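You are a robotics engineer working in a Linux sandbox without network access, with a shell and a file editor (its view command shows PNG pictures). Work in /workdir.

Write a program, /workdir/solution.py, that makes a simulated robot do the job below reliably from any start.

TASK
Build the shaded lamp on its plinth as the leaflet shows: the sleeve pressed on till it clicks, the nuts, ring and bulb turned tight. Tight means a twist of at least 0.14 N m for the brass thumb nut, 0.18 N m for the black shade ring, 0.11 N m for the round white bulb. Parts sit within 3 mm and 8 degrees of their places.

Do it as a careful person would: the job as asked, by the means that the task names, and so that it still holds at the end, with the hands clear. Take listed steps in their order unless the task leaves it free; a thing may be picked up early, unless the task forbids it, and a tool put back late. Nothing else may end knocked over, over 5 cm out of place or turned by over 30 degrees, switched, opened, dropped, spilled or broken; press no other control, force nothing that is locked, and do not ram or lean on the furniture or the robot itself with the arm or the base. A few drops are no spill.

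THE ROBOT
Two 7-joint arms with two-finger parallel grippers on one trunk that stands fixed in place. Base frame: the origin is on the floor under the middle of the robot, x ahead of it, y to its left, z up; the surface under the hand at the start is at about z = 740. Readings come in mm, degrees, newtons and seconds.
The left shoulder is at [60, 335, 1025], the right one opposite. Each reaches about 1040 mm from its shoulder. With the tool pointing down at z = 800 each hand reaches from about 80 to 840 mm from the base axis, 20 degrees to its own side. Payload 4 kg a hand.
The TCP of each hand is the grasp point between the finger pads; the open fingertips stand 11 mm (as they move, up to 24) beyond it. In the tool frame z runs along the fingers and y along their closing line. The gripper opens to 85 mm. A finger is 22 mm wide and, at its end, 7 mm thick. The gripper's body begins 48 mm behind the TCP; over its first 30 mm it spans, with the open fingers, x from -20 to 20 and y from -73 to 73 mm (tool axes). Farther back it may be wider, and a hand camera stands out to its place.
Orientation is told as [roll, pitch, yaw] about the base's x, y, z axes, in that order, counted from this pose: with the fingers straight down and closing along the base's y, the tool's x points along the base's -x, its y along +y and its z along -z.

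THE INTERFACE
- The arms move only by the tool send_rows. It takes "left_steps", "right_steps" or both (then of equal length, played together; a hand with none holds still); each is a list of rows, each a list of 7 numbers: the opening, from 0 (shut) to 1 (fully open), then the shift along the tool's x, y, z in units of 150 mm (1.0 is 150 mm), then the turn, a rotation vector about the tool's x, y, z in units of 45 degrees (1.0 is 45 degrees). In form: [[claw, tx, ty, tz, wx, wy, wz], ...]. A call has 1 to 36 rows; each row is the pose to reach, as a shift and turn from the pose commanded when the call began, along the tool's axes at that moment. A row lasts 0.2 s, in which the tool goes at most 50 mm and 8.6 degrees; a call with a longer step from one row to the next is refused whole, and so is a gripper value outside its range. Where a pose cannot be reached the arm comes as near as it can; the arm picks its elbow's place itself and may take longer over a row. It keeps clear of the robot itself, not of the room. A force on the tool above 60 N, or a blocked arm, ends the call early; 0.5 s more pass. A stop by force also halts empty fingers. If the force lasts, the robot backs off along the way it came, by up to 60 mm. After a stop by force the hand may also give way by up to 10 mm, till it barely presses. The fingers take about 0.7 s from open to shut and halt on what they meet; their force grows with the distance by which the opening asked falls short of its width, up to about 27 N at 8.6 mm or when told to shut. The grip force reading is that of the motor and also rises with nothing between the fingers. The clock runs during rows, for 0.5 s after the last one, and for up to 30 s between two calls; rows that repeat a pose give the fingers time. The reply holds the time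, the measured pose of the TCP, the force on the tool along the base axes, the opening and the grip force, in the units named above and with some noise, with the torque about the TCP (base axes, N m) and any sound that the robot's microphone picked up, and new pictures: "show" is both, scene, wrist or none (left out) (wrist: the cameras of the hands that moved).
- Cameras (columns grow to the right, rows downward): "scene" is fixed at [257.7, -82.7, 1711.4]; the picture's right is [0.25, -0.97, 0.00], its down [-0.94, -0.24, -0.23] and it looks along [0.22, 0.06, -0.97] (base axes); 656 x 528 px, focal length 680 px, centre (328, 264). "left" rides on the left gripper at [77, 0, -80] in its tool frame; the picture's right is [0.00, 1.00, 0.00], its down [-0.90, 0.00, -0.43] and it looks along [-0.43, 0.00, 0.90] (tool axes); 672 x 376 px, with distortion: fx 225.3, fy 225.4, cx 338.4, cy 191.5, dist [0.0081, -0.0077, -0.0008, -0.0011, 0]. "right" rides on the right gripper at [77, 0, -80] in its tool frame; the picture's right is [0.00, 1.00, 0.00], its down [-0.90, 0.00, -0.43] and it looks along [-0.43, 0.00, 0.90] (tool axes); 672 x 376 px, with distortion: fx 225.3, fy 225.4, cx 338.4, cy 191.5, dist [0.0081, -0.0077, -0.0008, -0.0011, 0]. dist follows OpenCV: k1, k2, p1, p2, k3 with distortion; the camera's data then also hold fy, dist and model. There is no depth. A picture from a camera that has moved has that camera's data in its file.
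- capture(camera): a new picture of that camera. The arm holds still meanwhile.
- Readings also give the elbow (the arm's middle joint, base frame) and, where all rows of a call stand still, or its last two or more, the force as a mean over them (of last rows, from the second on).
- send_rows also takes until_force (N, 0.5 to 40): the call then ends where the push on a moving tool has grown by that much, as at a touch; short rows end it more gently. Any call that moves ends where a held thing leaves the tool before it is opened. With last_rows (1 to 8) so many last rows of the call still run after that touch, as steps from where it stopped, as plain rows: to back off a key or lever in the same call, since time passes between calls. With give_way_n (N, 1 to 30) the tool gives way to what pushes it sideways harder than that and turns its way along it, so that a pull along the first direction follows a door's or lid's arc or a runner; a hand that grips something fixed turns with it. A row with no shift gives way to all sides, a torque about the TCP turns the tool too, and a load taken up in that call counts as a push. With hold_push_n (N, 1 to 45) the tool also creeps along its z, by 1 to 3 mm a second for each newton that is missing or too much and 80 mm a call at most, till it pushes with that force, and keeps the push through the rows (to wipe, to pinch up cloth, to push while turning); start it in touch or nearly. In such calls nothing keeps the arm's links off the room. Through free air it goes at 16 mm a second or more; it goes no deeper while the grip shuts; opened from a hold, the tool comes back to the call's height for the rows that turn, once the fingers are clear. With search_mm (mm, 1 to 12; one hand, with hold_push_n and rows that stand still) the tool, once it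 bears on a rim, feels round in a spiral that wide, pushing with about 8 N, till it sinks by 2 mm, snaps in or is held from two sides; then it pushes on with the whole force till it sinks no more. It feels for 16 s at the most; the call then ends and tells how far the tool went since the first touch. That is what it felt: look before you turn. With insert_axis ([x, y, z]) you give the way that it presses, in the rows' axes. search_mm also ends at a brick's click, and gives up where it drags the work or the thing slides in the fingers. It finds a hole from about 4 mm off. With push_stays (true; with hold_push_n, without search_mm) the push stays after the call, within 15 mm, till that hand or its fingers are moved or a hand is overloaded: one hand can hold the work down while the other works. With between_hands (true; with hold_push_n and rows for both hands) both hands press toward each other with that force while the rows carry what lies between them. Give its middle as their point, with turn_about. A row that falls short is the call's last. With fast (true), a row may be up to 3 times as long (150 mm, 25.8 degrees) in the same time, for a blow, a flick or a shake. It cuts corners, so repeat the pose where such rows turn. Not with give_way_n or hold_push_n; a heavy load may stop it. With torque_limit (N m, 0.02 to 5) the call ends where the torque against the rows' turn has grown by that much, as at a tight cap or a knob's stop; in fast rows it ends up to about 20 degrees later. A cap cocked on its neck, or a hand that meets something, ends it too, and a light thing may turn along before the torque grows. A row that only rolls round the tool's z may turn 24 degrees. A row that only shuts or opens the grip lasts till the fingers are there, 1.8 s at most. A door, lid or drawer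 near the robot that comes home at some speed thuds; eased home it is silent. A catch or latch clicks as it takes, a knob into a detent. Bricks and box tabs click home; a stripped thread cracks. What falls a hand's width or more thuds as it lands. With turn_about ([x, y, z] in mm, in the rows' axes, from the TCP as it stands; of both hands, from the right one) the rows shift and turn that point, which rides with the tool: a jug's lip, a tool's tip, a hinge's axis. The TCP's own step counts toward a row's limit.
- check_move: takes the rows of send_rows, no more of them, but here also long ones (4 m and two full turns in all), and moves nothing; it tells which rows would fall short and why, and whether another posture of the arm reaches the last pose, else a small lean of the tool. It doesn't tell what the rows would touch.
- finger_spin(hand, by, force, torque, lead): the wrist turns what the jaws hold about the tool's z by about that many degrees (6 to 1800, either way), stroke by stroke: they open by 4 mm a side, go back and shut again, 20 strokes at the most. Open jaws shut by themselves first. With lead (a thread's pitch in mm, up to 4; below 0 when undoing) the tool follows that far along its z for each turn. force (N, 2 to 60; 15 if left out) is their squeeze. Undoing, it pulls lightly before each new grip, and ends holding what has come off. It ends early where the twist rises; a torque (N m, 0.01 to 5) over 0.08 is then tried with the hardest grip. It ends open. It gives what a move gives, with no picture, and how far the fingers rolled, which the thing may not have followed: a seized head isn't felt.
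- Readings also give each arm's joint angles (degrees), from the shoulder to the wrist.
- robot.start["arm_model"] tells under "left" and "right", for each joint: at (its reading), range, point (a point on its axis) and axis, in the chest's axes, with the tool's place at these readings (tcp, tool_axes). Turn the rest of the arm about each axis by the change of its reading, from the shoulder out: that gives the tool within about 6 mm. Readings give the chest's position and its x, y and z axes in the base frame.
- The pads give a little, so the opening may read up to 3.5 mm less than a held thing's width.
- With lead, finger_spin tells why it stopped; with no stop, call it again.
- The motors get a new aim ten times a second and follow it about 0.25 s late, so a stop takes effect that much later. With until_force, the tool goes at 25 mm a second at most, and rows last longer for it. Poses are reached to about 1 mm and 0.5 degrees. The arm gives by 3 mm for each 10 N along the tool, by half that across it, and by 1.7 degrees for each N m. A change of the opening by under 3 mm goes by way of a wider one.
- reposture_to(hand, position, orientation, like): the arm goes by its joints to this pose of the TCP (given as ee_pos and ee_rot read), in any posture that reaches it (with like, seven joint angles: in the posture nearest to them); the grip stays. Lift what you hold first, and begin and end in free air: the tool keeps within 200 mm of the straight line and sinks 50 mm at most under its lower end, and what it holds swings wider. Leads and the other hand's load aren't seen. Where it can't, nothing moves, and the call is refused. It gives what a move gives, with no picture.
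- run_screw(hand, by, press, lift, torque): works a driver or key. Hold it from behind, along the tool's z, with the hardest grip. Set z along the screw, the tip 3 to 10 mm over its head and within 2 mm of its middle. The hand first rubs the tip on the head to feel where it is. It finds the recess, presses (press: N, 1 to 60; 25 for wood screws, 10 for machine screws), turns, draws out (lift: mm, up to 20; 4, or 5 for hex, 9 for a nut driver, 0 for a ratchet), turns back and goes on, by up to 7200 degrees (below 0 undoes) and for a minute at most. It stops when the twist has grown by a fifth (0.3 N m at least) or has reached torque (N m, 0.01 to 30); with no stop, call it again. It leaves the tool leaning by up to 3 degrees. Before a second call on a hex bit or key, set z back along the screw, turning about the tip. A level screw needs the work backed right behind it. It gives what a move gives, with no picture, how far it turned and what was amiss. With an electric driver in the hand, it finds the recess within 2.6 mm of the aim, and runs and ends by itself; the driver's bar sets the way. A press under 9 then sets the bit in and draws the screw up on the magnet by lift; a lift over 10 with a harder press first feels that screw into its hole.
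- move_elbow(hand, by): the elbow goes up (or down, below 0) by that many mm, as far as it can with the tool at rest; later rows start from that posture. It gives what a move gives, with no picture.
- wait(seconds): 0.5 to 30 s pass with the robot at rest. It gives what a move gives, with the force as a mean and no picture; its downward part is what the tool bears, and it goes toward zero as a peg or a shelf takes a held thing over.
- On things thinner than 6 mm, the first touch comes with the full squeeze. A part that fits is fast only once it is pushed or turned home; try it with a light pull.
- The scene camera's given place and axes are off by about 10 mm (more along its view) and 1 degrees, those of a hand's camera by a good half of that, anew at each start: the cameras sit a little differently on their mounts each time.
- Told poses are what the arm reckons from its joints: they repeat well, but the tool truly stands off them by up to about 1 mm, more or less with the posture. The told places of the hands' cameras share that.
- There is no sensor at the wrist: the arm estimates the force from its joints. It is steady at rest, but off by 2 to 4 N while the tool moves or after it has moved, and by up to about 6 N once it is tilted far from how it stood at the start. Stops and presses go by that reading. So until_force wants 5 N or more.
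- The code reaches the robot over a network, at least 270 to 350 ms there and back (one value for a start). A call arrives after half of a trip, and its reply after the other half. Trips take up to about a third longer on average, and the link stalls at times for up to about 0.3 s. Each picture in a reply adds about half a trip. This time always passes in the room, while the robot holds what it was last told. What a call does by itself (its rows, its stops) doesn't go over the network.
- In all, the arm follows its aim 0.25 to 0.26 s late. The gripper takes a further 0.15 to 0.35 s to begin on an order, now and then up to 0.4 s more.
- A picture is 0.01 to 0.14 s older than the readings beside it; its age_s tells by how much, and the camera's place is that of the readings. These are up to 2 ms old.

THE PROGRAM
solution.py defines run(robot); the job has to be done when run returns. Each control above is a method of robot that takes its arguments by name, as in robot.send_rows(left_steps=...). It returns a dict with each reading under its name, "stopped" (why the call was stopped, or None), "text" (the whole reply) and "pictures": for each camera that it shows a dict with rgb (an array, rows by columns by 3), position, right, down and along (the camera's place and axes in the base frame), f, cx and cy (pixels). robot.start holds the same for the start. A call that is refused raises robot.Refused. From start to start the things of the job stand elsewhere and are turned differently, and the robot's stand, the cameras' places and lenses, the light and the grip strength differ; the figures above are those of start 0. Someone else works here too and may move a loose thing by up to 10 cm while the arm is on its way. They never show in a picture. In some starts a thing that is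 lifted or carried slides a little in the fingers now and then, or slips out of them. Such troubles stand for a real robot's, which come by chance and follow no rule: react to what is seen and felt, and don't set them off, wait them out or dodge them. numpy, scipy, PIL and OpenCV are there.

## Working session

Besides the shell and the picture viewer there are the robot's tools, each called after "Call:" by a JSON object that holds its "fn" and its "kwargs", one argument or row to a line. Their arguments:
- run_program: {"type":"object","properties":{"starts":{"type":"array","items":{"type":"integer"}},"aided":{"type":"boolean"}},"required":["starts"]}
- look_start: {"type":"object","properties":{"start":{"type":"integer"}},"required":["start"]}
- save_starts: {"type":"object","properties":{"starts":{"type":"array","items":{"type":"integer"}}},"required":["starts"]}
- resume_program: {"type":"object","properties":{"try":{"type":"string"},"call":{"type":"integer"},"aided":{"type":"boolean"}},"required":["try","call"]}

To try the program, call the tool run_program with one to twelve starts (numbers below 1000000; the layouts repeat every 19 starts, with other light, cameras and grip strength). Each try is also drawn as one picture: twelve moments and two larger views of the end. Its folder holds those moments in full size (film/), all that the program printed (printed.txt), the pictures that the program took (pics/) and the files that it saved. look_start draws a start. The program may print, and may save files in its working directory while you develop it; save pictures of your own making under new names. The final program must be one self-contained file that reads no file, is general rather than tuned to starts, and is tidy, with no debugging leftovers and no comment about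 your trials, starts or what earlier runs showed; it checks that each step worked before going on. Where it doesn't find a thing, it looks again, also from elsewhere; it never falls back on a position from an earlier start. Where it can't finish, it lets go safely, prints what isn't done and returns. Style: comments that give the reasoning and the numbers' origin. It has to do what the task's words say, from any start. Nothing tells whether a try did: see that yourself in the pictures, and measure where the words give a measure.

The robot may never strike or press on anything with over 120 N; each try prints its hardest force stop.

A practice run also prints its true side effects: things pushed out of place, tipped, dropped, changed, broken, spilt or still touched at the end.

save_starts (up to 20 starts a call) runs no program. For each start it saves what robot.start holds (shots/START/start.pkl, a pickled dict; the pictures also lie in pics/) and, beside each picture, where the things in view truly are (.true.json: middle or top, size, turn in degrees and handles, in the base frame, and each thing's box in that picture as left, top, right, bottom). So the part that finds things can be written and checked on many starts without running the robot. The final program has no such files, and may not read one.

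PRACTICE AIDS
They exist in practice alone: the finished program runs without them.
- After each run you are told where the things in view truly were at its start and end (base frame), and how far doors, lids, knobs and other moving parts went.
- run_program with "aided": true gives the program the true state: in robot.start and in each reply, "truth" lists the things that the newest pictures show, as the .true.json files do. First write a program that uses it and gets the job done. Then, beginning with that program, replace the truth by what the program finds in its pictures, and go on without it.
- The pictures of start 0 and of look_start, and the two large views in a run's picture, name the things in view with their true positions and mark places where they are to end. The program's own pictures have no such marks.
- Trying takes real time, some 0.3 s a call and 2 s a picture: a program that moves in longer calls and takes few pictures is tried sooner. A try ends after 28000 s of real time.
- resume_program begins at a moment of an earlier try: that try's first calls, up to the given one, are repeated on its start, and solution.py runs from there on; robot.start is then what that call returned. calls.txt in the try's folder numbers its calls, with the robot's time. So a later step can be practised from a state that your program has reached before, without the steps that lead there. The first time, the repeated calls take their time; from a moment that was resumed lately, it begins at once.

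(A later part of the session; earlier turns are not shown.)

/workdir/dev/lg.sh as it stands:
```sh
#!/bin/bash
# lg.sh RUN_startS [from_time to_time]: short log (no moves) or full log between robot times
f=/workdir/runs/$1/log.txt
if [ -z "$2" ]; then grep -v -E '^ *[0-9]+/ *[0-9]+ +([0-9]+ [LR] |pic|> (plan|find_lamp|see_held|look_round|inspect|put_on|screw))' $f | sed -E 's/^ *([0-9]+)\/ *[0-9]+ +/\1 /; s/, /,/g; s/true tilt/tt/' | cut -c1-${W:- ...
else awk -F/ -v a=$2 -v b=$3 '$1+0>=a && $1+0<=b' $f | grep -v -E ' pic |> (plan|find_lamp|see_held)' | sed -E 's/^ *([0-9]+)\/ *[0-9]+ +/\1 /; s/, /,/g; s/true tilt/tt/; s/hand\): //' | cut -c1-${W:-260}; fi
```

```bash
cd /workdir; cat dev/src/a_geo.py dev/src/c_view.py
```

```text
import itertools
import math
import re
from dataclasses import dataclass
from functools import lru_cache

import cv2
import numpy as np
from scipy.optimize import least_squares
from scipy.spatial.transform import Rotation

# ---------------------------------------------------------------- geometry

UP = np.array([0.0, 0.0, 1.0])
TOOL_DOWN = np.diag([-1.0, 1.0, -1.0])      # the tool's axes at roll = pitch = yaw = 0


def unit(v):
    return v / (np.linalg.norm(v, axis=-1, keepdims=True) + 1e-9)


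def turn(axis, degrees):
    return Rotation.from_rotvec(np.asarray(axis, float) * degrees, degrees=True).as_matrix()


def angle(a, b):
    return math.degrees(math.acos(np.clip(unit(a) @ unit(b), -1, 1)))


def swing(a, b):
    """The shortest rotation that takes direction a to direction b."""
    axis = np.cross(a, b)
    if np.linalg.norm(axis) < 1e-6:
        axis = np.cross(a, [0.6, 0.8, 0.0])
    return turn(unit(axis), angle(a, b))


def wrap(degrees):
    return (degrees + 180) % 360 - 180


def evenly(weights, count):
    """So many indices, spread in proportion to the weights."""
    total = np.cumsum(weights)
    return np.searchsorted(total, (np.arange(count) + 0.5) / count * total[-1])


def tool_axes(roll=0.0, pitch=0.0, yaw=0.0):
    return Rotation.from_euler('xyz', [roll, pitch, yaw], degrees=True).as_matrix() @ TOOL_DOWN


class Pose:
    """A frame: origin p and axes R (as columns). Calling it maps points out of the frame."""

    def __init__(self, p=(0, 0, 0), R=np.eye(3)):
        self.p, self.R = np.array(p, float), np.array(R, float)

    def __call__(self, points):
        return np.asarray(points, float) @ self.R.T + self.p

    def __matmul__(self, other):
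        return Pose(self(other.p), self.R @ other.R)

    def inverse(self):
        return Pose(-self.p @ self.R, self.R.T)

    def shifted(self, by):
        return Pose(self.p + by, self.R)

    def spun(self, degrees):
        """Turned about its own z."""
        return Pose(self.p, self.R @ turn(UP, degrees))

    def gap(self, other):
        """How far another pose is from this one: mm and degrees."""
        cos = (np.trace(self.R.T @ other.R) - 1) / 2
        return np.linalg.norm(other.p - self.p), math.degrees(math.acos(np.clip(cos, -1, 1)))

    @property
    def axis(self):
        return self.R[:, 2]

    @property
    def tilt(self):
        return angle(self.axis, UP)


# ---------------------------------------------------------------- the gripper

def fingertip(width):
    """How far the tips stand beyond the TCP: 11 mm open, 24 mm shut, on a link 56.8 mm long."""
    return math.sqrt(56.8 ** 2 - (width / 2 - 5.46) ** 2) - 32.04


def hand_slabs(width):
    """The hand as convex slabs in the tool frame, those that its camera sees first. Each is an
    outline of (y, z) corners, drawn out from one x to another."""
    gap, tip = width / 2, fingertip(width)
    pad = [(gap, tip), (gap + 7.5, tip), (gap + 12, tip - 16), (gap + 14, tip - 38), (gap, tip - 38)]
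    links = [(gap, tip - 38), (gap + 14, tip - 38), (gap + 31, tip - 50),
             (61 + 0.14 * width, -63 - 0.28 * width), (38, -92), (8, -78)]
    slabs = [(-half, half, np.array(corners) * [side, 1]) for half, corners in ((11, pad), (19, links)) for side in (1, -1)]
    for x0, x1, y, z0, z1 in ((-20, 20, 38, -92, -62),          # palm
                              (-42, 42, 42, -150, -85),         # motor
                              (-48, 48, 48, -330, -150),        # wrist
                              (0, 85, 52, -175, -125),          # the wing on the wrist
                              (20, 100, 20, -110, -68)):        # camera
        slabs.append((x0, x1, np.array([(-y, z0), (y, z0), (y, z1), (-y, z1)])))
    return [np.array([np.c_[np.full(len(corners), x), corners] for x in (x0, x1)]) for x0, x1, corners in slabs]


@lru_cache(64)
def hand_points(width):
    """Points on the two pads, 4 mm apart, and on the rest of the hand, 12 mm apart."""
    points = []
    for k, (low, high) in enumerate(hand_slabs(width)):
        spacing = 4 if k < 2 else 12
        edge = np.vstack([np.linspace(a, b, 2 + int(np.linalg.norm(b - a) / spacing))[1:]
                          for a, b in zip(low, np.roll(low, -1, 0))])
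        face = np.vstack([low.mean(0) + (edge[::2] - low.mean(0)) * share for share in (0.33, 0.67)])
        shifts = np.linspace(0, high[0] - low[0], 2 + int((high - low)[0, 0] / spacing))
        points.append(np.vstack([*(edge + shifts[:, None]), face, face + shifts[-1]]))
    return np.vstack(points[:2]), np.vstack(points[2:])


# ---------------------------------------------------------------- shapes

class Piece:
    """A profile of (radius, height) corners swept round an upright axis, or round a core
    rectangle of the given half sizes. Corners marked with a third entry show as edges."""

    CELL = 0.25     # mm, the grid of the inside test

    def __init__(self, profile, core=(0, 0), at=(0, 0), ball=None):
        self.corners = np.array([c[:2] for c in profile], float)
        self.core, self.at, self.ball = np.array(core, float), np.array([*at, 0.0]), ball
        self.low = self.corners.min(0) - 1
        grid = np.zeros(((self.corners.max(0) + 2 - self.low) / self.CELL).astype(int)[::-1], np.uint8)
        polygon = self.corners.copy()
        polygon[polygon[:, 0] == 0, 0] = -1     # reach over the axis, which the erosion must spare
        cv2.fillPoly(grid, [np.round((polygon - self.low) / self.CELL).astype(np.int32)], 1)
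        self.grid = cv2.erode(grid, np.ones((5, 5), np.uint8))
        rings = [self.ring(*c[:2], 2.0) for c in profile if len(c) > 2]
        self.rim = np.vstack([p for p, _ in rings])
        self.rim_way = np.vstack([np.cross(UP, out) for _, out in rings])
        self.rim_weight = np.hstack([np.full(len(p), c[2]) for (p, _), c in
                                     zip(rings, [c for c in profile if len(c) > 2])])
        self.walk = []      # (radius, height, unit step along the profile), every 2 mm
        for a, b in zip(self.corners, np.roll(self.corners, -1, 0)):
            n = max(1, round(np.linalg.norm(b - a) / 2))
            self.walk += [(*(a + (b - a) * (k + 0.5) / n), *unit(b - a)) for k in range(n) if a[0] or b[0]]
        self.walk = np.array(self.walk)

    def ring(self, radius, height, spacing):
        """Points of one level line, with their outward directions."""
        n = max(3, round(radius * math.pi / 2 / spacing))
        points, outs = [], []
        for k in range(4):
            a = (k + (np.arange(n) + 0.5) / n) * math.pi / 2
            out = np.c_[np.cos(a), np.sin(a)]
            corner = np.sign(out[0]) * self.core
            side = np.round([math.cos((k + 1) * math.pi / 2), math.sin((k + 1) * math.pi / 2)])
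            way = np.array([-side[1], side[0]])
            run = np.arange(spacing / 2, 2 * abs(way @ self.core), spacing)[:, None]
            points += [corner + radius * out, corner + radius * side + run * way]
            outs += [out, np.tile(side, (len(run), 1))]
        points, outs = np.vstack(points), np.vstack(outs)
        return np.c_[points, np.full(len(points), height)] + self.at, np.c_[outs, np.zeros(len(outs))]

    def skin(self, spacing):
        rings = [self.ring(r, h, spacing)[0] for r, h, _, _ in self.walk[::max(1, round(spacing / 2))]]
        x, y = np.meshgrid(*[np.arange(-half, half, spacing) for half in self.core])
        return np.vstack(rings + [np.c_[x.ravel(), y.ravel(), np.full(x.size, self.corners[:, 1].max())] + self.at])

    def inside(self, points):
        q = points - self.at
        r = np.hypot(np.maximum(abs(q[..., 0]) - self.core[0], 0), np.maximum(abs(q[..., 1]) - self.core[1], 0))
        column = ((r - self.low[0]) / self.CELL + 0.5).astype(int).clip(0, self.grid.shape[1] - 1)
        row = ((q[..., 2] - self.low[1]) / self.CELL + 0.5).astype(int).clip(0, self.grid.shape[0] - 1)
        return self.grid[row, column] > 0

    def outline(self, eye):
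        """Rows of (point, direction, weight) on the edges, and on the limbs as seen from eye."""
        rows = [np.c_[self.rim, self.rim_way, self.rim_weight]]
        if not self.core.any():
            e = eye - self.at
            r, h, dr, dh = self.walk.T
            # Where the line of sight grazes a cone: its normal (dh, -dr) is square to that line.
            cos = (dh * r + dr * (e[2] - h)) / (dh * math.hypot(e[0], e[1]) + 1e-9)
            on = (abs(cos) < 0.95) & (dh > 0.3)
            if self.ball:
                on &= h < self.ball[2]
            for sign in (1, -1):
                a = math.atan2(e[1], e[0]) + sign * np.arccos(cos[on])
                out = np.c_[np.cos(a), np.sin(a), np.zeros(len(a))]
                rows.append(np.c_[out * r[on, None] + np.outer(h[on], UP) + self.at,
                                  out * dr[on, None] + np.outer(dh[on], UP), np.ones(len(a))])
        if self.ball:
            radius, height, neck = self.ball
            sight = eye - height * UP
            lift = radius / np.linalg.norm(sight)
            a = np.linspace(0, 2 * math.pi, round(math.pi * radius), endpoint=False)
            out = np.c_[np.cos(a), np.sin(a), 0 * a] @ swing(UP, sight).T
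            points = height * UP + radius * (lift * unit(sight) + math.sqrt(1 - lift ** 2) * out)
            rows.append(np.c_[points, np.cross(unit(sight), out), np.ones(len(a))][points[:, 2] > neck])
        return np.vstack(rows)


class Shape:
    """A thing made of pieces. Its origin is the middle of its underside."""

    def __init__(self, *pieces):
        self.pieces = pieces
        self.round = not any(p.core.any() for p in pieces)
        self.height = max(p.corners[:, 1].max() for p in pieces)
        self.middle = (pieces[0].ball[1] if pieces[0].ball else self.height / 2) * UP
        self.radius = max(p.corners[:, 0].max() + p.core.max() for p in pieces)
        self.skin = np.vstack([p.skin(2.5 if self.radius < 65 else 5) for p in pieces])
        self.rims = np.vstack([p.ring(r, h, 6)[0] for p in pieces for r, h in p.corners])
        self.size = np.linalg.norm(self.rims - self.middle, axis=1).max()
        self.sketches = None

    def in_sight(self, points, eye):
        reach = np.arange(1.0, min(2 * self.size + 20, 90), 1.5)
        path = points[:, None] + unit(eye - points)[:, None] * reach[:, None]
        return ~np.any([p.inside(path).any(1) for p in self.pieces], 0)

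    def outline(self, eye):
        rows = np.vstack([p.outline(eye) for p in self.pieces])
        return rows[self.in_sight(rows[:, :3], eye)]

    def sketch(self, degrees):
        """Outline rows, and 24 points on the thing followed by 24 just beside it, as seen from
        +x so many degrees off the axis. They are tabled, so that many poses are tried at once."""
        if self.sketches is None:
            lines, dots = [], []
            for a in range(0, 181, 4) if self.round else [0]:
                axes = turn([0, 1, 0], a)
                eye = self.middle + 200 * axes[:, 2]
                rows, skin = self.outline(eye), self.skin[self.in_sight(self.skin, eye)]
                if self.pieces[0].ball and a < 150:     # a bulb's cap is of another colour
                    skin = skin[skin[:, 2] > 25]
                lines.append(rows[evenly(rows[:, 6], 48)])
                hull = cv2.convexHull(np.float32((self.skin - self.middle) @ axes[:, :2]))[:, 0]
                sides = np.roll(hull, -1, 0) - hull
                border = (hull + sides * np.linspace(0, 0.9, 10)[:, None, None]).swapaxes(0, 1).reshape(-1, 2)
                border = border[evenly(np.repeat(np.linalg.norm(sides, axis=1), 10), 24)]
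                dots.append(np.r_[skin[evenly(np.ones(len(skin)), 24)],
                                  self.middle + (border + 4 * unit(border)) @ axes[:, :2].T])
            self.sketches = np.float32(lines), np.float32(dots)
        row = np.minimum(np.round(degrees / 4).astype(int), len(self.sketches[0]) - 1)
        return self.sketches[0][row], self.sketches[1][row]


# ---------------------------------------------------------------- pictures

# Colours as ranges of redness, goldness and lightness: logarithms of ratios to the green mat
# in the same camera, which takes out that camera's cast and gain.
COLOURS = {'mat': ((-0.4, 0.08), (-0.1, 0.25), (-0.8, 0.4)),
           'wood': ((0.36, 0.8), (-0.15, 0.1), (-0.9, 0.0)),
           'brass': ((0.05, 0.9), (0.18, 2), (-2, 1.5)),
           'beige': ((0.15, 0.48), (-0.13, 2), (-0.8, 1.3)),
           'black': ((-0.1, 0.6), (-0.4, 0.1), (-5, -0.4)),
           'white': ((0.03, 0.5), (-0.35, 0.02), (0.15, 3))}


def lookup(image, uv, how=cv2.INTER_LINEAR):
    """The image's values at a two-dimensional array of points."""
    return cv2.remap(image, np.float32(uv), None, how)


class View:
    """One picture, freed of its distortion, with the place it was taken from."""

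    CELL = 4        # pixels, the grid of the map of what blocks the sight

    def __init__(self, picture, mount=np.zeros(6)):
        self.f = np.array([picture['f'], picture.get('fy', picture['f'])])
        self.centre = np.array([picture['cx'], picture['cy']])
        self.K = np.array([[self.f[0], 0, self.centre[0]], [0, self.f[1], self.centre[1]], [0, 0, 1]])
        self.size = picture['rgb'].shape[1::-1]
        source, _ = cv2.initUndistortRectifyMap(self.K, np.array(picture.get('dist', np.zeros(5)), float),
                                                None, self.K, self.size, cv2.CV_32FC2)
        self.rgb = cv2.remap(np.ascontiguousarray(picture['rgb']), source, None, cv2.INTER_CUBIC,
                             borderMode=cv2.BORDER_REPLICATE)
        axes = np.array([picture['right'], picture['down'], picture['along']], float).T
        self.told = Pose(picture['position'], Rotation.from_matrix(axes).as_matrix())
        self.remount(mount)
        self.free = np.full((self.size[1] // self.CELL, self.size[0] // self.CELL), 1e4, np.float32)
        self.free[[0, -1]] = self.free[:, [0, -1]] = 0
        self.mat, self.maps = None, {}

    def remount(self, mount):
        """Corrects the told place by a shift and a turn in the camera's own axes."""
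        self.pose = self.told @ Pose(mount[:3], turn(mount[3:], 1))

    def project(self, points):
        q = np.float32(points - self.pose.p) @ np.float32(self.K @ self.pose.R.T).T
        depth = np.maximum(q[..., 2], 1)
        return q[..., :2] / depth[..., None], depth

    def rays(self, uv):
        """Directions in the camera's axes, of depth 1."""
        return np.concatenate([(uv - self.centre) / self.f, np.ones_like(uv[..., :1])], -1)

    def block(self, corners):
        """Notes that the sight ends at the convex body with these corners."""
        uv, depth = self.project(corners)
        shadow = np.zeros(self.free.shape, np.uint8)
        cv2.fillConvexPoly(shadow, cv2.convexHull(np.int32(uv[depth > 5] / self.CELL)), 1)
        shadow = cv2.dilate(shadow, np.ones((3, 3), np.uint8)) > 0
        self.free[shadow] = np.minimum(self.free[shadow], np.median(depth) - 10)

    def cell(self, uv):
        index = (uv / self.CELL).astype(int)
        return index[..., 1].clip(0, self.free.shape[0] - 1), index[..., 0].clip(0, self.free.shape[1] - 1)

    def sees(self, uv, depth):
        return (depth > 20) & (depth < self.free[self.cell(uv)])

    def colour(self, name):
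        """How well each pixel agrees with one of COLOURS, from 0 to 255."""
        if name not in self.maps:
            r, g, b = np.moveaxis(np.log((cv2.GaussianBlur(np.float32(self.rgb), None, 0.8) + 6) / (self.mat + 6)), 2, 0)
            agreement = 255.0
            for value, (low, high), soft in zip((r - g, g - b - 0.55 * (r - g), (r + g + b) / 3),
                                                COLOURS[name], (0.1, 0.1, 0.3)):
                agreement = agreement * np.clip(np.minimum(value - low, high - value) / soft + 0.5, 0, 1)
            self.maps[name] = np.uint8(agreement)
        return self.maps[name]

    def rough_edges(self, uv, normal):
        """Like the second measure of edges(), but on a blurred picture, and quick."""
        if 'edges' not in self.maps:
            soft = cv2.GaussianBlur(np.float32(self.rgb), None, 1.2)
            gx, gy = (cv2.Sobel(soft, -1, dx, 1 - dx, scale=0.125) for dx in (1, 0))
            xx, yy, xy = (gx * gx).sum(2), (gy * gy).sum(2), (gx * gy).sum(2)
            doubled = np.dstack([xx - yy, 2 * xy]) / (xx + yy + (2.5 + 0.01 * soft.sum(2)) ** 2)[..., None]
            self.maps['edges'] = np.int16(1000 * doubled)
        m, x, y = lookup(self.maps['edges'], uv), normal[..., 0], normal[..., 1]
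        return (m[..., 0] * (x * x - y * y) + m[..., 1] * 2 * x * y) / 1000

    def edges(self, uv, normal):
        """By how much the colour changes faster across an edge than along it: as it is, and
        scaled to level off at 1 for clear edges, whatever their contrast."""
        if 'fine' not in self.maps:
            self.maps['fine'] = cv2.GaussianBlur(np.int16(self.rgb) * 16, None, 0.6)
        a, b, c, d = (np.float32(lookup(self.maps['fine'], uv + 0.5 * way, cv2.INTER_CUBIC)) / 16
                      for way in (normal, -normal, normal[..., ::-1] * [1, -1], normal[..., ::-1] * [-1, 1]))
        across, along = ((a - b) ** 2).sum(-1), ((c - d) ** 2).sum(-1)
        faint = 3.2 + 0.013 * c.sum(-1)     # the grain, which grows with the brightness
        return across - along, (across - along) / (across + along + faint ** 2)

    def across(self, points, ways):
        """Where edge points fall in the picture, whether they are in sight, and the edge's normal."""
        uv, depth = self.project(points)
        along = unit(self.project(points + 0.5 * ways)[0] - uv)
        return uv, self.sees(uv, depth), np.stack([-along[..., 1], along[..., 0]], -1)


def calibrate(views):
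    """The camera's error on its mount: the one that makes the rays to each spot, seen in two of
    the pictures, meet. Returns it and those spots, or None if too few were matched."""
    sift = cv2.SIFT_create(contrastThreshold=0.012, enable_precise_upscale=True)
    spots = []
    for view in views:
        keys, marks = sift.detectAndCompute(cv2.cvtColor(view.rgb, cv2.COLOR_RGB2GRAY), None)
        uv = np.array([k.pt for k in keys])
        use = (np.array([k.size for k in keys]) < 10) & view.sees(uv, 150)
        spots.append((unit(view.rays(uv[use])), np.sqrt(marks / marks.sum(1, keepdims=True))[use]))
    pairs, rays = [], []
    for i, a in enumerate(views):
        for j, b in enumerate(views[:i]):
            alike = spots[i][1] @ spots[j][1].T
            best, top = alike.argmax(1), np.sort(alike, 1)[:, -2:]
            sure = (alike.argmax(0)[best] == np.arange(len(best))) & (1 - top[:, 1] < 0.64 * (1 - top[:, 0]))
            ra, rb = spots[i][0][sure], spots[j][0][best[sure]]
            wa, wb, base = ra @ a.told.R.T, rb @ b.told.R.T, b.told.p - a.told.p
            square = np.cross(wa, wb)
            size = (square ** 2).sum(1) + 1e-9
            ta, tb = ((np.cross(base, w) * square).sum(1) / size for w in (wb, wa))
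            near = (abs(square @ base) < 25 * np.sqrt(size)) & (np.minimum(ta, tb) > 120) & (np.maximum(ta, tb) < 700)
            pairs += [(i, j)] * near.sum()
            rays.append(np.stack([ra[near], rb[near]], 1))
    if len(pairs) < 150:
        return None
    pairs, rays = np.array(pairs), np.vstack(rays)

    def sights(mount):
        for view in views:
            view.remount(mount)
        axes, places = np.array([v.pose.R for v in views]), np.array([v.pose.p for v in views])
        return *np.einsum('npij,npj->pni', axes[pairs], rays), places[pairs[:, 0]], places[pairs[:, 1]]

    def misses(mount):
        wa, wb, a, b = sights(mount)
        spread = (np.cross(b - a, wa) ** 2 + np.cross(b - a, wb) ** 2).sum(1)
        return (np.cross(wa, wb) * (b - a)).sum(1) / np.sqrt(spread) * views[0].f[0]

    mount = np.zeros(6)
    for pixels in (3, 1, 0.4):
        mount = least_squares(misses, mount, loss='cauchy', f_scale=pixels).x
    wa, wb, a, b = sights(mount)
    square = np.cross(wa, wb)
    size = (square ** 2).sum(1) + 1e-9
    points = a + wa * ((np.cross(b - a, wb) * square).sum(1) / size)[:, None]
    return mount, points[(abs(misses(mount)) < 0.7) & (size > 0.15 ** 2)]


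# ---------------------------------------------------------------- fitting a shape to pictures

def visible_outline(shape, pose, view, covers):
    """The rows of the shape's outline that are hidden neither by itself nor by the covers."""
    rows = shape.outline(pose.inverse()(view.pose.p))
    for cover in covers:
        into = cover.pose.inverse()
        points, eye = (into @ pose)(rows[:, :3]), into(view.pose.p)
        off = np.linalg.norm(np.cross(cover.shape.middle - points, unit(eye - points)), axis=1)
        doubtful = np.flatnonzero(off < cover.shape.size)
        rows = np.delete(rows, doubtful[~cover.shape.in_sight(points[doubtful], eye)], 0)
    return rows


def fit(shape, pose, views, shift=(5, 5, 5), twist=(10, 10, 10), reach=4.0, covers=(), axes=np.eye(3)):
    """Moves the shape until its outline lies on the pictures' edges. shift (mm) and twist
    (degrees) say how far off the given pose may be, along and about these axes; reach is
    how far, in pixels, edges are first looked for. Returns the pose, the share of the outline
    that lies on an edge, and how much outline was in sight (about 1 for each 2 mm)."""
    both = np.kron(np.eye(2), axes)
    stiffness = both / np.r_[shift, np.radians(twist)] ** 2 @ both.T
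    moved, share, amount = np.zeros(6), 0.0, 0.0
    for pixels in [reach, reach] + list(np.geomspace(reach, 1.5, 4)) + [1.5]:
        steps = np.arange(-math.ceil(2 * pixels) - 1, math.ceil(2 * pixels) + 2) / 2
        middle = pose(shape.middle)
        H, g, share, amount = stiffness.copy(), -stiffness @ moved, 0.0, 0.0
        for view in views:
            rows = visible_outline(shape, pose, view, covers)
            points = pose(rows[:, :3])
            uv, seen, normal = view.across(points, rows[:, 3:6] @ pose.R.T)
            if seen.sum() < 5:
                continue
            points, uv, normal, weight = points[seen], uv[seen], normal[seen], rows[seen, 6]
            raw, clear = view.edges(uv[:, None] + normal[:, None] * steps[:, None], normal[:, None])
            raw = np.sqrt(np.maximum(raw, 0))
            before, here, after = raw[:, :-2], raw[:, 1:-1], raw[:, 2:]
            appeal = ((here >= before) & (here > after)) * here ** 0.5 * np.exp(-(steps[1:-1] / pixels) ** 2)
            pick = np.arange(len(uv)), appeal.argmax(1)
            bend = np.minimum(before[pick] - 2 * here[pick] + after[pick], -1e-6)
            off = steps[1:-1][pick[1]] + np.clip(0.25 * (before[pick] - after[pick]) / bend, -0.25, 0.25)
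            trust = weight * (appeal[pick] > 0) * np.maximum(clear[:, 1:-1][pick], 0)
            share += trust @ np.exp(-(off / 0.9) ** 2)
            amount += weight.sum()
            # Pixels across the edge for each mm that a point moves. Neighbouring points err
            # together, so each counts as good to 1 pixel only.
            q = (points - view.pose.p) @ view.pose.R
            slope = normal * view.f / q[:, 2:]
            slope = np.c_[slope, -(slope * q[:, :2]).sum(1) / q[:, 2]] @ view.pose.R.T
            J = np.c_[slope, np.cross(points - middle, slope)]
            trust /= 1 + (off / (0.4 * pixels)) ** 2
            H += (J.T * trust) @ J
            g += (J.T * trust) @ off
        step = np.linalg.solve(H, g)
        moved += step
        R = Rotation.from_rotvec(step[3:]).as_matrix() @ pose.R
        pose = Pose(middle + step[:3] - R @ shape.middle, R)
    return pose, share / max(amount, 1), amount


def best_fit(shape, pose, offsets, *how):
    """The best of several fits, for a pose that may be off by more than its edges are apart."""
    return max((fit(shape, pose.shifted(offset), *how) for offset in offsets), key=lambda f: f[1])
```

```bash
cd /workdir; cat dev/lib.py | head -80; ls runs/045_start178 runs/045_start178/film; W=170 dev/lg.sh 045_start178 | grep -n -i -E 'bulb|heard|thud' | head -40; grep -n heard runs/045_start178/log.txt | cut -c1-220
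```

```text
import sys,json,glob,os,pickle,time
exec(''.join(open(f).read() for f in sorted(glob.glob('/workdir/dev/src/*.py'))))
def loadpic(f):
    d=json.load(open(f.replace('.png','.json'))); d['rgb']=cv2.imread(f)[:,:,::-1].copy(); return d
CAM=Pose([77,0,-80],np.array([[0,1,0],[-0.9024,0,-0.4309],[-0.4309,0,0.9024]]).T)
def mkview(f,mount=np.zeros(6),w=85):
    v=View(loadpic(f),mount); v.file=f; v.tool=v.told@CAM.inverse(); v.w=w
    return v
def getviews(run,side,cal=slice(1,8)):
    V=[mkview(f) for f in sorted(glob.glob(f'/workdir/runs/{run}/pics/*_{side}.png'))]
    cf=f'/workdir/w/cal_{run}_{side}.npy'
    if os.path.exists(cf): m=np.load(cf)
    else:
        m=calibrate(V[cal])[0]; np.save(cf,m)
    for v in V: v.remount(m); blockhand(v)
    return V,m
def draw(v,items,c,half,out=300,gamma=0.8):
    uv,d=v.project(np.array(c,float)); s=out/(2*half*225/d)
    M=np.array([[-s,0,out/2+s*uv[0]],[0,-s,out/2+s*uv[1]]])
    im=cv2.warpAffine(np.ascontiguousarray((255*(v.rgb/255.)**gamma).astype(np.uint8)[:,:,::-1]),M,(out,out),flags=cv2.INTER_CUBIC)
    for shape,pose in items:
        rows=shape.outline(pose.inverse()(v.pose.p)); p,d=v.project(pose(rows[:,:3])); ok=v.sees(p,d)
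        for q,o in zip(p@M[:,:2].T+M[:,2],ok): cv2.circle(im,(int(q[0]*16),int(q[1]*16)),14,(255,0,255) if o else (255,128,0),-1,cv2.LINE_AA,4)
    return im
def sheet(ims,n,f='/workdir/w/a.png'):
    ims=list(ims)+[np.zeros_like(ims[0])]*(-len(ims)%n)
    cv2.imwrite(f,np.vstack([np.hstack(ims[i:i+n]) for i in range(0,len(ims),n)]))
SH={'thumb nut':NUT,'contact insert':INSERT,'sleeve':SLEEVE,'shade ring':RING,'white bulb':BULB,'porcelain':HOLDER,'enamel':SHADE}
def truth(st):
    T={}
    for f in glob.glob(f'/workdir/shots/{st%19}/pics/*.true.json'):
        j=json.load(open(f))
        for x in j if isinstance(j,list) else j['things']: T[(x['name'],tuple(x['centre']))]=x
    T=list(T.values())
    b=[t for t in T if t['name']=='shaded lamp work board'][0]
    B=Pose([*b['centre'][:2],752],turn(UP,b['yaw']+90))
    return T,B

def blockhand(v,w=85):
    for slab in hand_slabs(w)[:5]: v.block(v.tool(slab.reshape(-1,3)))
def views(run,lo,hi,w=40):
    s=pickle.load(open(sorted(glob.glob(f'/workdir/runs/{run}/state_*.pkl'))[0],'rb')); out=[]
    for f in sorted(glob.glob(f'/workdir/runs/{run}/pics/*.png')):
        n,side=os.path.basename(f)[:-4].split('_')
        if side!='scene' and lo<=int(n)<=hi:
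            m,mat=s['arms'][side=='right'][:2]; v=mkview(f,m); v.mat=mat; blockhand(v,w); out.append(v)
    return out
def loadstate(run,n=None):
    fs=sorted(glob.glob(f'/workdir/runs/{run}/state_*.pkl'),key=lambda f:int(f.split('_')[-1][:-4]))
    s=pickle.load(open(fs[0] if n is None else f'/workdir/runs/{run}/state_{n}.pkl','rb')); P=lambda p:None if p is None else Pose(*p); b=P(s['board'])
    j=Job.__new__(Job); j.parts=kit(); j.plinth=Part('plinth',PLINTH,'wood',(0,0,0),0,None,home=True); j.arm=type('A',(),{'held':None})
    y=np.linspace(-100,100,40); j.bench=Bench(b,b(np.c_[s['foot'][0]+s['foot'][1]*y+50*math.tan(math.radians(36)),y,0*y+50]))
    for t,(p,*r) in zip([j.plinth]+j.parts,s['things']): t.pose=P(p); t.placed,t.home,t.left,t.tight=r
    return j
def rate(part,pose,V,j):
    shape=part.shape; others=j.things(part); middle=pose(shape.middle)
    near=sorted((v for v in V if v.sees(*v.project(middle))),key=lambda v:np.linalg.norm(v.pose.p-middle))[:6]
    pose,share,amount=fit(shape,pose,near,(3,3,1),reach=3,covers=[o for o in others if o.shape is not PLINTH])
    sc,col,_=likeness(part,pose(shape.middle)[None],pose.R[None],V); gap=j.bench.support(others)(pose(shape.rims))
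    return f'{pose(shape.middle).round(1)} tilt {pose.tilt:.0f} score {sc[0]:.2f} col {col[0]:.2f} share {share:.2f} amount {amount/max(len(near),1):.0f} n {len(near)} gap {gap:.1f}'
def at(part,c,axis): R=swing(UP,unit(np.array(axis,float))); return Pose(np.array(c)-R@part.shape.middle,R)
def loadfind(f):
    d=pickle.load(open(f,'rb')); s=d['state']; P=lambda p:None if p is None else Pose(*p); b=P(s['board'])
    j=Job.__new__(Job); j.parts=kit(); j.plinth=Part('plinth',PLINTH,'wood',(0,0,0),0,None,home=True); j.arm=type('A',(),{'held':None})
    y=np.linspace(-100,100,40); j.bench=Bench(b,b(np.c_[s['foot'][0]+s['foot'][1]*y+50*math.tan(math.radians(36)),y,0*y+50]))
    for t,(p,*r) in zip([j.plinth]+j.parts,s['things']): t.pose=P(p); t.placed,t.home,t.left,t.tight=r
    V=[]
    for x in d['views']:
        v=View.__new__(View); v.__dict__.update(x); v.rgb=cv2.imdecode(x['rgb'],1); v.pose=Pose(*x['pose']); v.maps={}; V.append(v)
    return j,j.parts[d['part']],V,d['truth']
KEY={'plinth': 'lamp plinth', 'holder': 'porcelain', 'thumb nut': 'thumb nut', 'insert': 'contact insert', 'sleeve': 'sleeve', 'shade': 'enamel', 'shade ring': 'shade ring', 'bulb': 'white bulb'}
def err(part,pose,T):
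    T=[t for t in T if KEY[part.name] in t['name']]
    if pose is None or not T: return None
    c=pose(part.shape.height/2*UP); t=min(T,key=lambda t:np.linalg.norm(c-t['centre']))
    return np.linalg.norm(c-t['centre']),pose.tilt,t['tilt']
runs/045_start178:
calls.txt
film
film.png
find_172.pkl
find_203.pkl
find_212.pkl
find_230.pkl
find_247.pkl
find_353.pkl
find_368.pkl
find_386.pkl
find_393.pkl
find_584.pkl
find_593.pkl
find_602.pkl
find_628.pkl
find_637.pkl
find_648.pkl
find_674.pkl
find_683.pkl
find_692.pkl
find_71.pkl
find_718.pkl
find_727.pkl
find_736.pkl
log.txt
pics
printed.txt
solution.py
state_163.pkl
state_34.pkl
state_345.pkl
state_361.pkl
state_377.pkl
state_414.pkl
state_443.pkl
state_472.pkl
state_576.pkl
state_620.pkl
state_63.pkl
state_666.pkl
state_710.pkl

runs/045_start178/film:
00_0s.png
01_33s.png
02_111s.png
03_157s.png
04_229s.png
05_367s.png
06_511s.png
07_780s.png
08_916s.png
09_1075s.png
10_1332s.png
11_1516s.png
6:54 locate bulb (120,192) [403.1,29.9,791.3] tilt 0 | err [0.1,-0.1,0.3] tt 0 12.1s
106:713 locate bulb (87,87) [380.8,132.7,771.8] tilt 81 | err [-1.2,-0.3,0.8] tt 79 1.4s
180:1097 === mount bulb at call 576
181:1097 > pick_up bulb
183:1110 locate bulb (87,87) [381.3,134.6,771.3] tilt 78 | err [-0.7,1.6,0.3] tt 79 1.2s
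186:1131 locate bulb (87,87) [380.6,133.4,771.7] tilt 80 | err [-1.4,0.4,0.7] tt 79 1.2s
189:1151 locate bulb (87,87) [381.0,133.3,771.9] tilt 80 | err [-1.0,0.3,0.9] tt 79 1.1s
196:1180 ## The bulb is not on yet: the right arm fell short.
201:1200 === mount bulb at call 620
202:1200 > pick_up bulb
204:1212 locate bulb (87,87) [381.5,134.4,772.6] tilt 82 | err [-0.5,-0.6,1.6] tt 79 1.6s
209:1234 locate bulb (87,87) [379.0,135.9,772.2] tilt 81 | err [-3.0,0.9,1.2] tt 79 1.5s
214:1258 locate bulb (87,87) [381.1,135.2,771.9] tilt 81 | err [-0.9,0.2,0.9] tt 79 1.0s
221:1286 ## The bulb is not on yet: the right arm fell short.
226:1307 === mount bulb at call 666
227:1307 > pick_up bulb
230:1320 locate bulb (87,87) [379.0,137.9,772.0] tilt 81 | err [-1.0,0.9,1.0] tt 79 1.2s
235:1340 locate bulb (87,87) [379.2,137.6,770.9] tilt 77 | err [-0.8,0.6,-0.1] tt 79 1.0s
240:1361 locate bulb (87,87) [378.8,137.5,772.0] tilt 79 | err [-1.2,0.5,1.0] tt 79 1.1s
250:1392 ## The bulb is not on yet: the right arm fell short.
255:1413 === mount bulb at call 710
256:1413 > pick_up bulb
258:1425 locate bulb (87,87) [379.4,139.0,771.7] tilt 79 | err [-0.6,1.0,0.7] tt 79 1.0s
264:1444 locate bulb (87,87) [379.5,138.5,771.7] tilt 79 | err [-0.5,0.5,0.7] tt 79 1.0s
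267:1464 locate bulb (87,87) [379.4,138.1,772.1] tilt 81 | err [-0.6,0.1,1.1] tt 79 1.1s
276:1493 ## The bulb is not on yet: the right arm fell short.
277:1493 ## Stopped: 4 tries at the bulb failed. Not done: bulb
587: 852/1504    434 R 9 f6 [525.0, 59.9, 832.5] [0.0, 0.1, -76.0] F [-0.8, -2.9, -1.6] Tz 0.1 w 39.3 40.1 j [68, 43] row 9 (right hand): TOUCH; cmd now lies on the row's line, as far along as the tool got ['heard: snap'
```

```bash
cd /workdir; W=190 dev/lg.sh 045_start188 | sed -n '/=== mount shade ring/,$p' | head -70
```

```text
796 === mount shade ring at call 417
796 > pick_up shade ring
796 < plan left final True lean 0 grasp [0.0,0.0,26.2] open 73 picktilt 19 posture [83.8,53.0,482.8] -> [424.9,-39.6,807.4] tilt 0 posture [82.9,56.1,536.3]
804 locate shade ring (87,87) [242.6,-139.7,755.4] tilt 19 | err [0.6,-0.7,0.4] tt 19 0.7s
804 < plan left final True lean 0 grasp [0.0,0.0,26.2] open 73 picktilt 19 posture [85.1,53.7,486.5] -> [424.9,-39.6,807.4] tilt 0 posture [82.9,56.1,536.3]
817 ! put_on stopped in row 15 (left hand): the held thing left the tool; the commanded pose is now the measured one
817 ## The shade ring is not on yet: stopped in row 15 (left hand): the held thing left the tool; the commanded pose is now the measured one.
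817 > recover
817 > straighten
818 ! straighten stopped in row 1 (left hand): the held thing left the tool; the commanded pose is now the measured one
818 ! recover stopped in row 1 (left hand): the held thing left the tool; the commanded pose is now the measured one
818 ## The shade ring is not on yet: stopped in row 1 (left hand): the held thing left the tool; the commanded pose is now the measured one.
818 > recover
818 > straighten
832 === mount shade ring at call 433
832 > pick_up shade ring
832 < plan left final True lean 0 grasp [0.0,0.0,26.2] open 73 picktilt 0 posture [-84.2,67.5,599.6] -> [424.9,-39.6,807.4] tilt 0 posture [-82.1,56.1,536.3]
842 locate shade ring (87,87) [444.2,-156.5,757.8] tilt 0 | err [0.2,-0.5,-1.2] tt 180 0.6s
842 < plan left final True lean 0 grasp [0.0,0.0,26.2] open 73 picktilt 0 posture [-36.4,62.3,627.0] -> [424.9,-39.6,807.4] tilt 0 posture [-37.1,56.1,536.3]
845 off [0.2,-0.7,1.6]
850 locate shade ring (87,87) [444.5,-156.9,759.4] tilt 0 | err [0.5,-0.9,0.4] tt 180 0.8s
850 < plan left final True lean 0 grasp [0.0,0.0,26.2] open 73 picktilt 0 posture [-36.5,62.6,627.7] -> [424.9,-39.6,807.4] tilt 0 posture [-37.1,56.1,536.3]
866 < see_held moved [-0.1,0.2,0.1] 0.0deg shares [0.6,0.6,0.24,0.6] [425.0,-39.5,852.4] tilt 0 | err [-0.0,-0.5,0.4] tt 180
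866 < find_lamp sleeve moved [0.3,0.4,0.0] 0.00deg share 0.23 n 298 [425.2,-39.2,808.7] tilt 0 | err [0.2,-0.2,0.7] tt 0
879 < find_lamp sleeve moved [-0.3,-1.1,0.0] 0.00deg share 0.44 n 504 [425.0,-40.4,808.7] tilt 0 | err [-0.0,-1.4,0.7] tt 0
879 < inspect left -0.5 shares [0.68,0.68,0.38] [425.0,-40.4,813.3] tilt 0 | err [-1.0,-2.4,0.3] tt 180
883 > find_axis shade ring
897 < find_axis [425.83 -38.91] was [425.0,-40.4,806.9] z 807.6 share 0.58 [425.8,-38.9,814.0] tilt 0 | err [-0.2,-0.9,1.0] tt 180
926 off [0.7,-1.1,2.2]
928 off [0.5,-1.0,2.4]
968 PROOF 0.16 True
988 PROOF 0.02 True
1002 PROOF -0.06 True
1016 PROOF 0.05 True
1036 PROOF -0.09 True
1049 PROOF 0.02 True
1063 PROOF -0.02 True
1066 < screw tight False left -4.2
1071 < find_lamp sleeve moved [-0.3,1.1,0.0] 0.00deg share 0.47 n 342 [424.7,-39.3,808.7] tilt 0 | err [-0.3,-0.3,0.7] tt 0
1071 < inspect left -0.3 shares [0.67,0.67,0.34] [424.7,-39.3,813.5] tilt 0 | err [-1.3,-0.3,0.5] tt 180
1071 ## The shade ring is not on yet: the shade ring is not yet tight.
1071 > recover
1071 > straighten
1077 === mount shade ring at call 558
1080 off [-1.3,-0.7,-0.7]
1082 off [-0.6,-0.5,-1.4]
1084 < find_lamp sleeve moved [-0.4,-0.5,0.0] 0.00deg share 0.48 n 314 [424.2,-39.8,808.7] tilt 0 | err [-0.8,-0.8,0.7] tt 0
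1084 < inspect left -0.2 shares [0.62,0.62,0.39] [424.2,-39.8,813.7] tilt 0 | err [-1.8,-0.8,0.7] tt 180
1088 > find_axis shade ring
1103 < find_axis [425.97 -39.01] was [424.2,-39.8,807.3] z 807.1 share 0.51 [426.0,-39.0,813.5] tilt 0 | err [-0.0,-0.0,0.5] tt 180
1125 PROOF -0.01 True
1139 PROOF -0.01 True
1153 PROOF 0.01 True
1175 PROOF -0.01 True
1189 PROOF 0.02 True
1203 PROOF 0.03 True
1224 PROOF 0.0 True
1226 < screw tight False left -6.2
1231 < find_lamp sleeve moved [1.1,-0.1,0.0] 0.00deg share 0.44 n 398 [425.4,-39.9,808.7] tilt 0 | err [0.4,-0.9,0.7] tt 0
1231 < inspect left -0.6 shares [0.54,0.49,0.32] [425.4,-39.9,813.2] tilt 0 | err [-0.6,-0.9,0.2] tt 180
1231 ## The shade ring is not on yet: the shade ring is not yet tight.
1231 ## Stopped: 4 tries at the shade ring failed. Not done: shade ring,bulb
1231 > recover
1231 > straighten
1247 aim error median [0.27 0.21 0.31]
```

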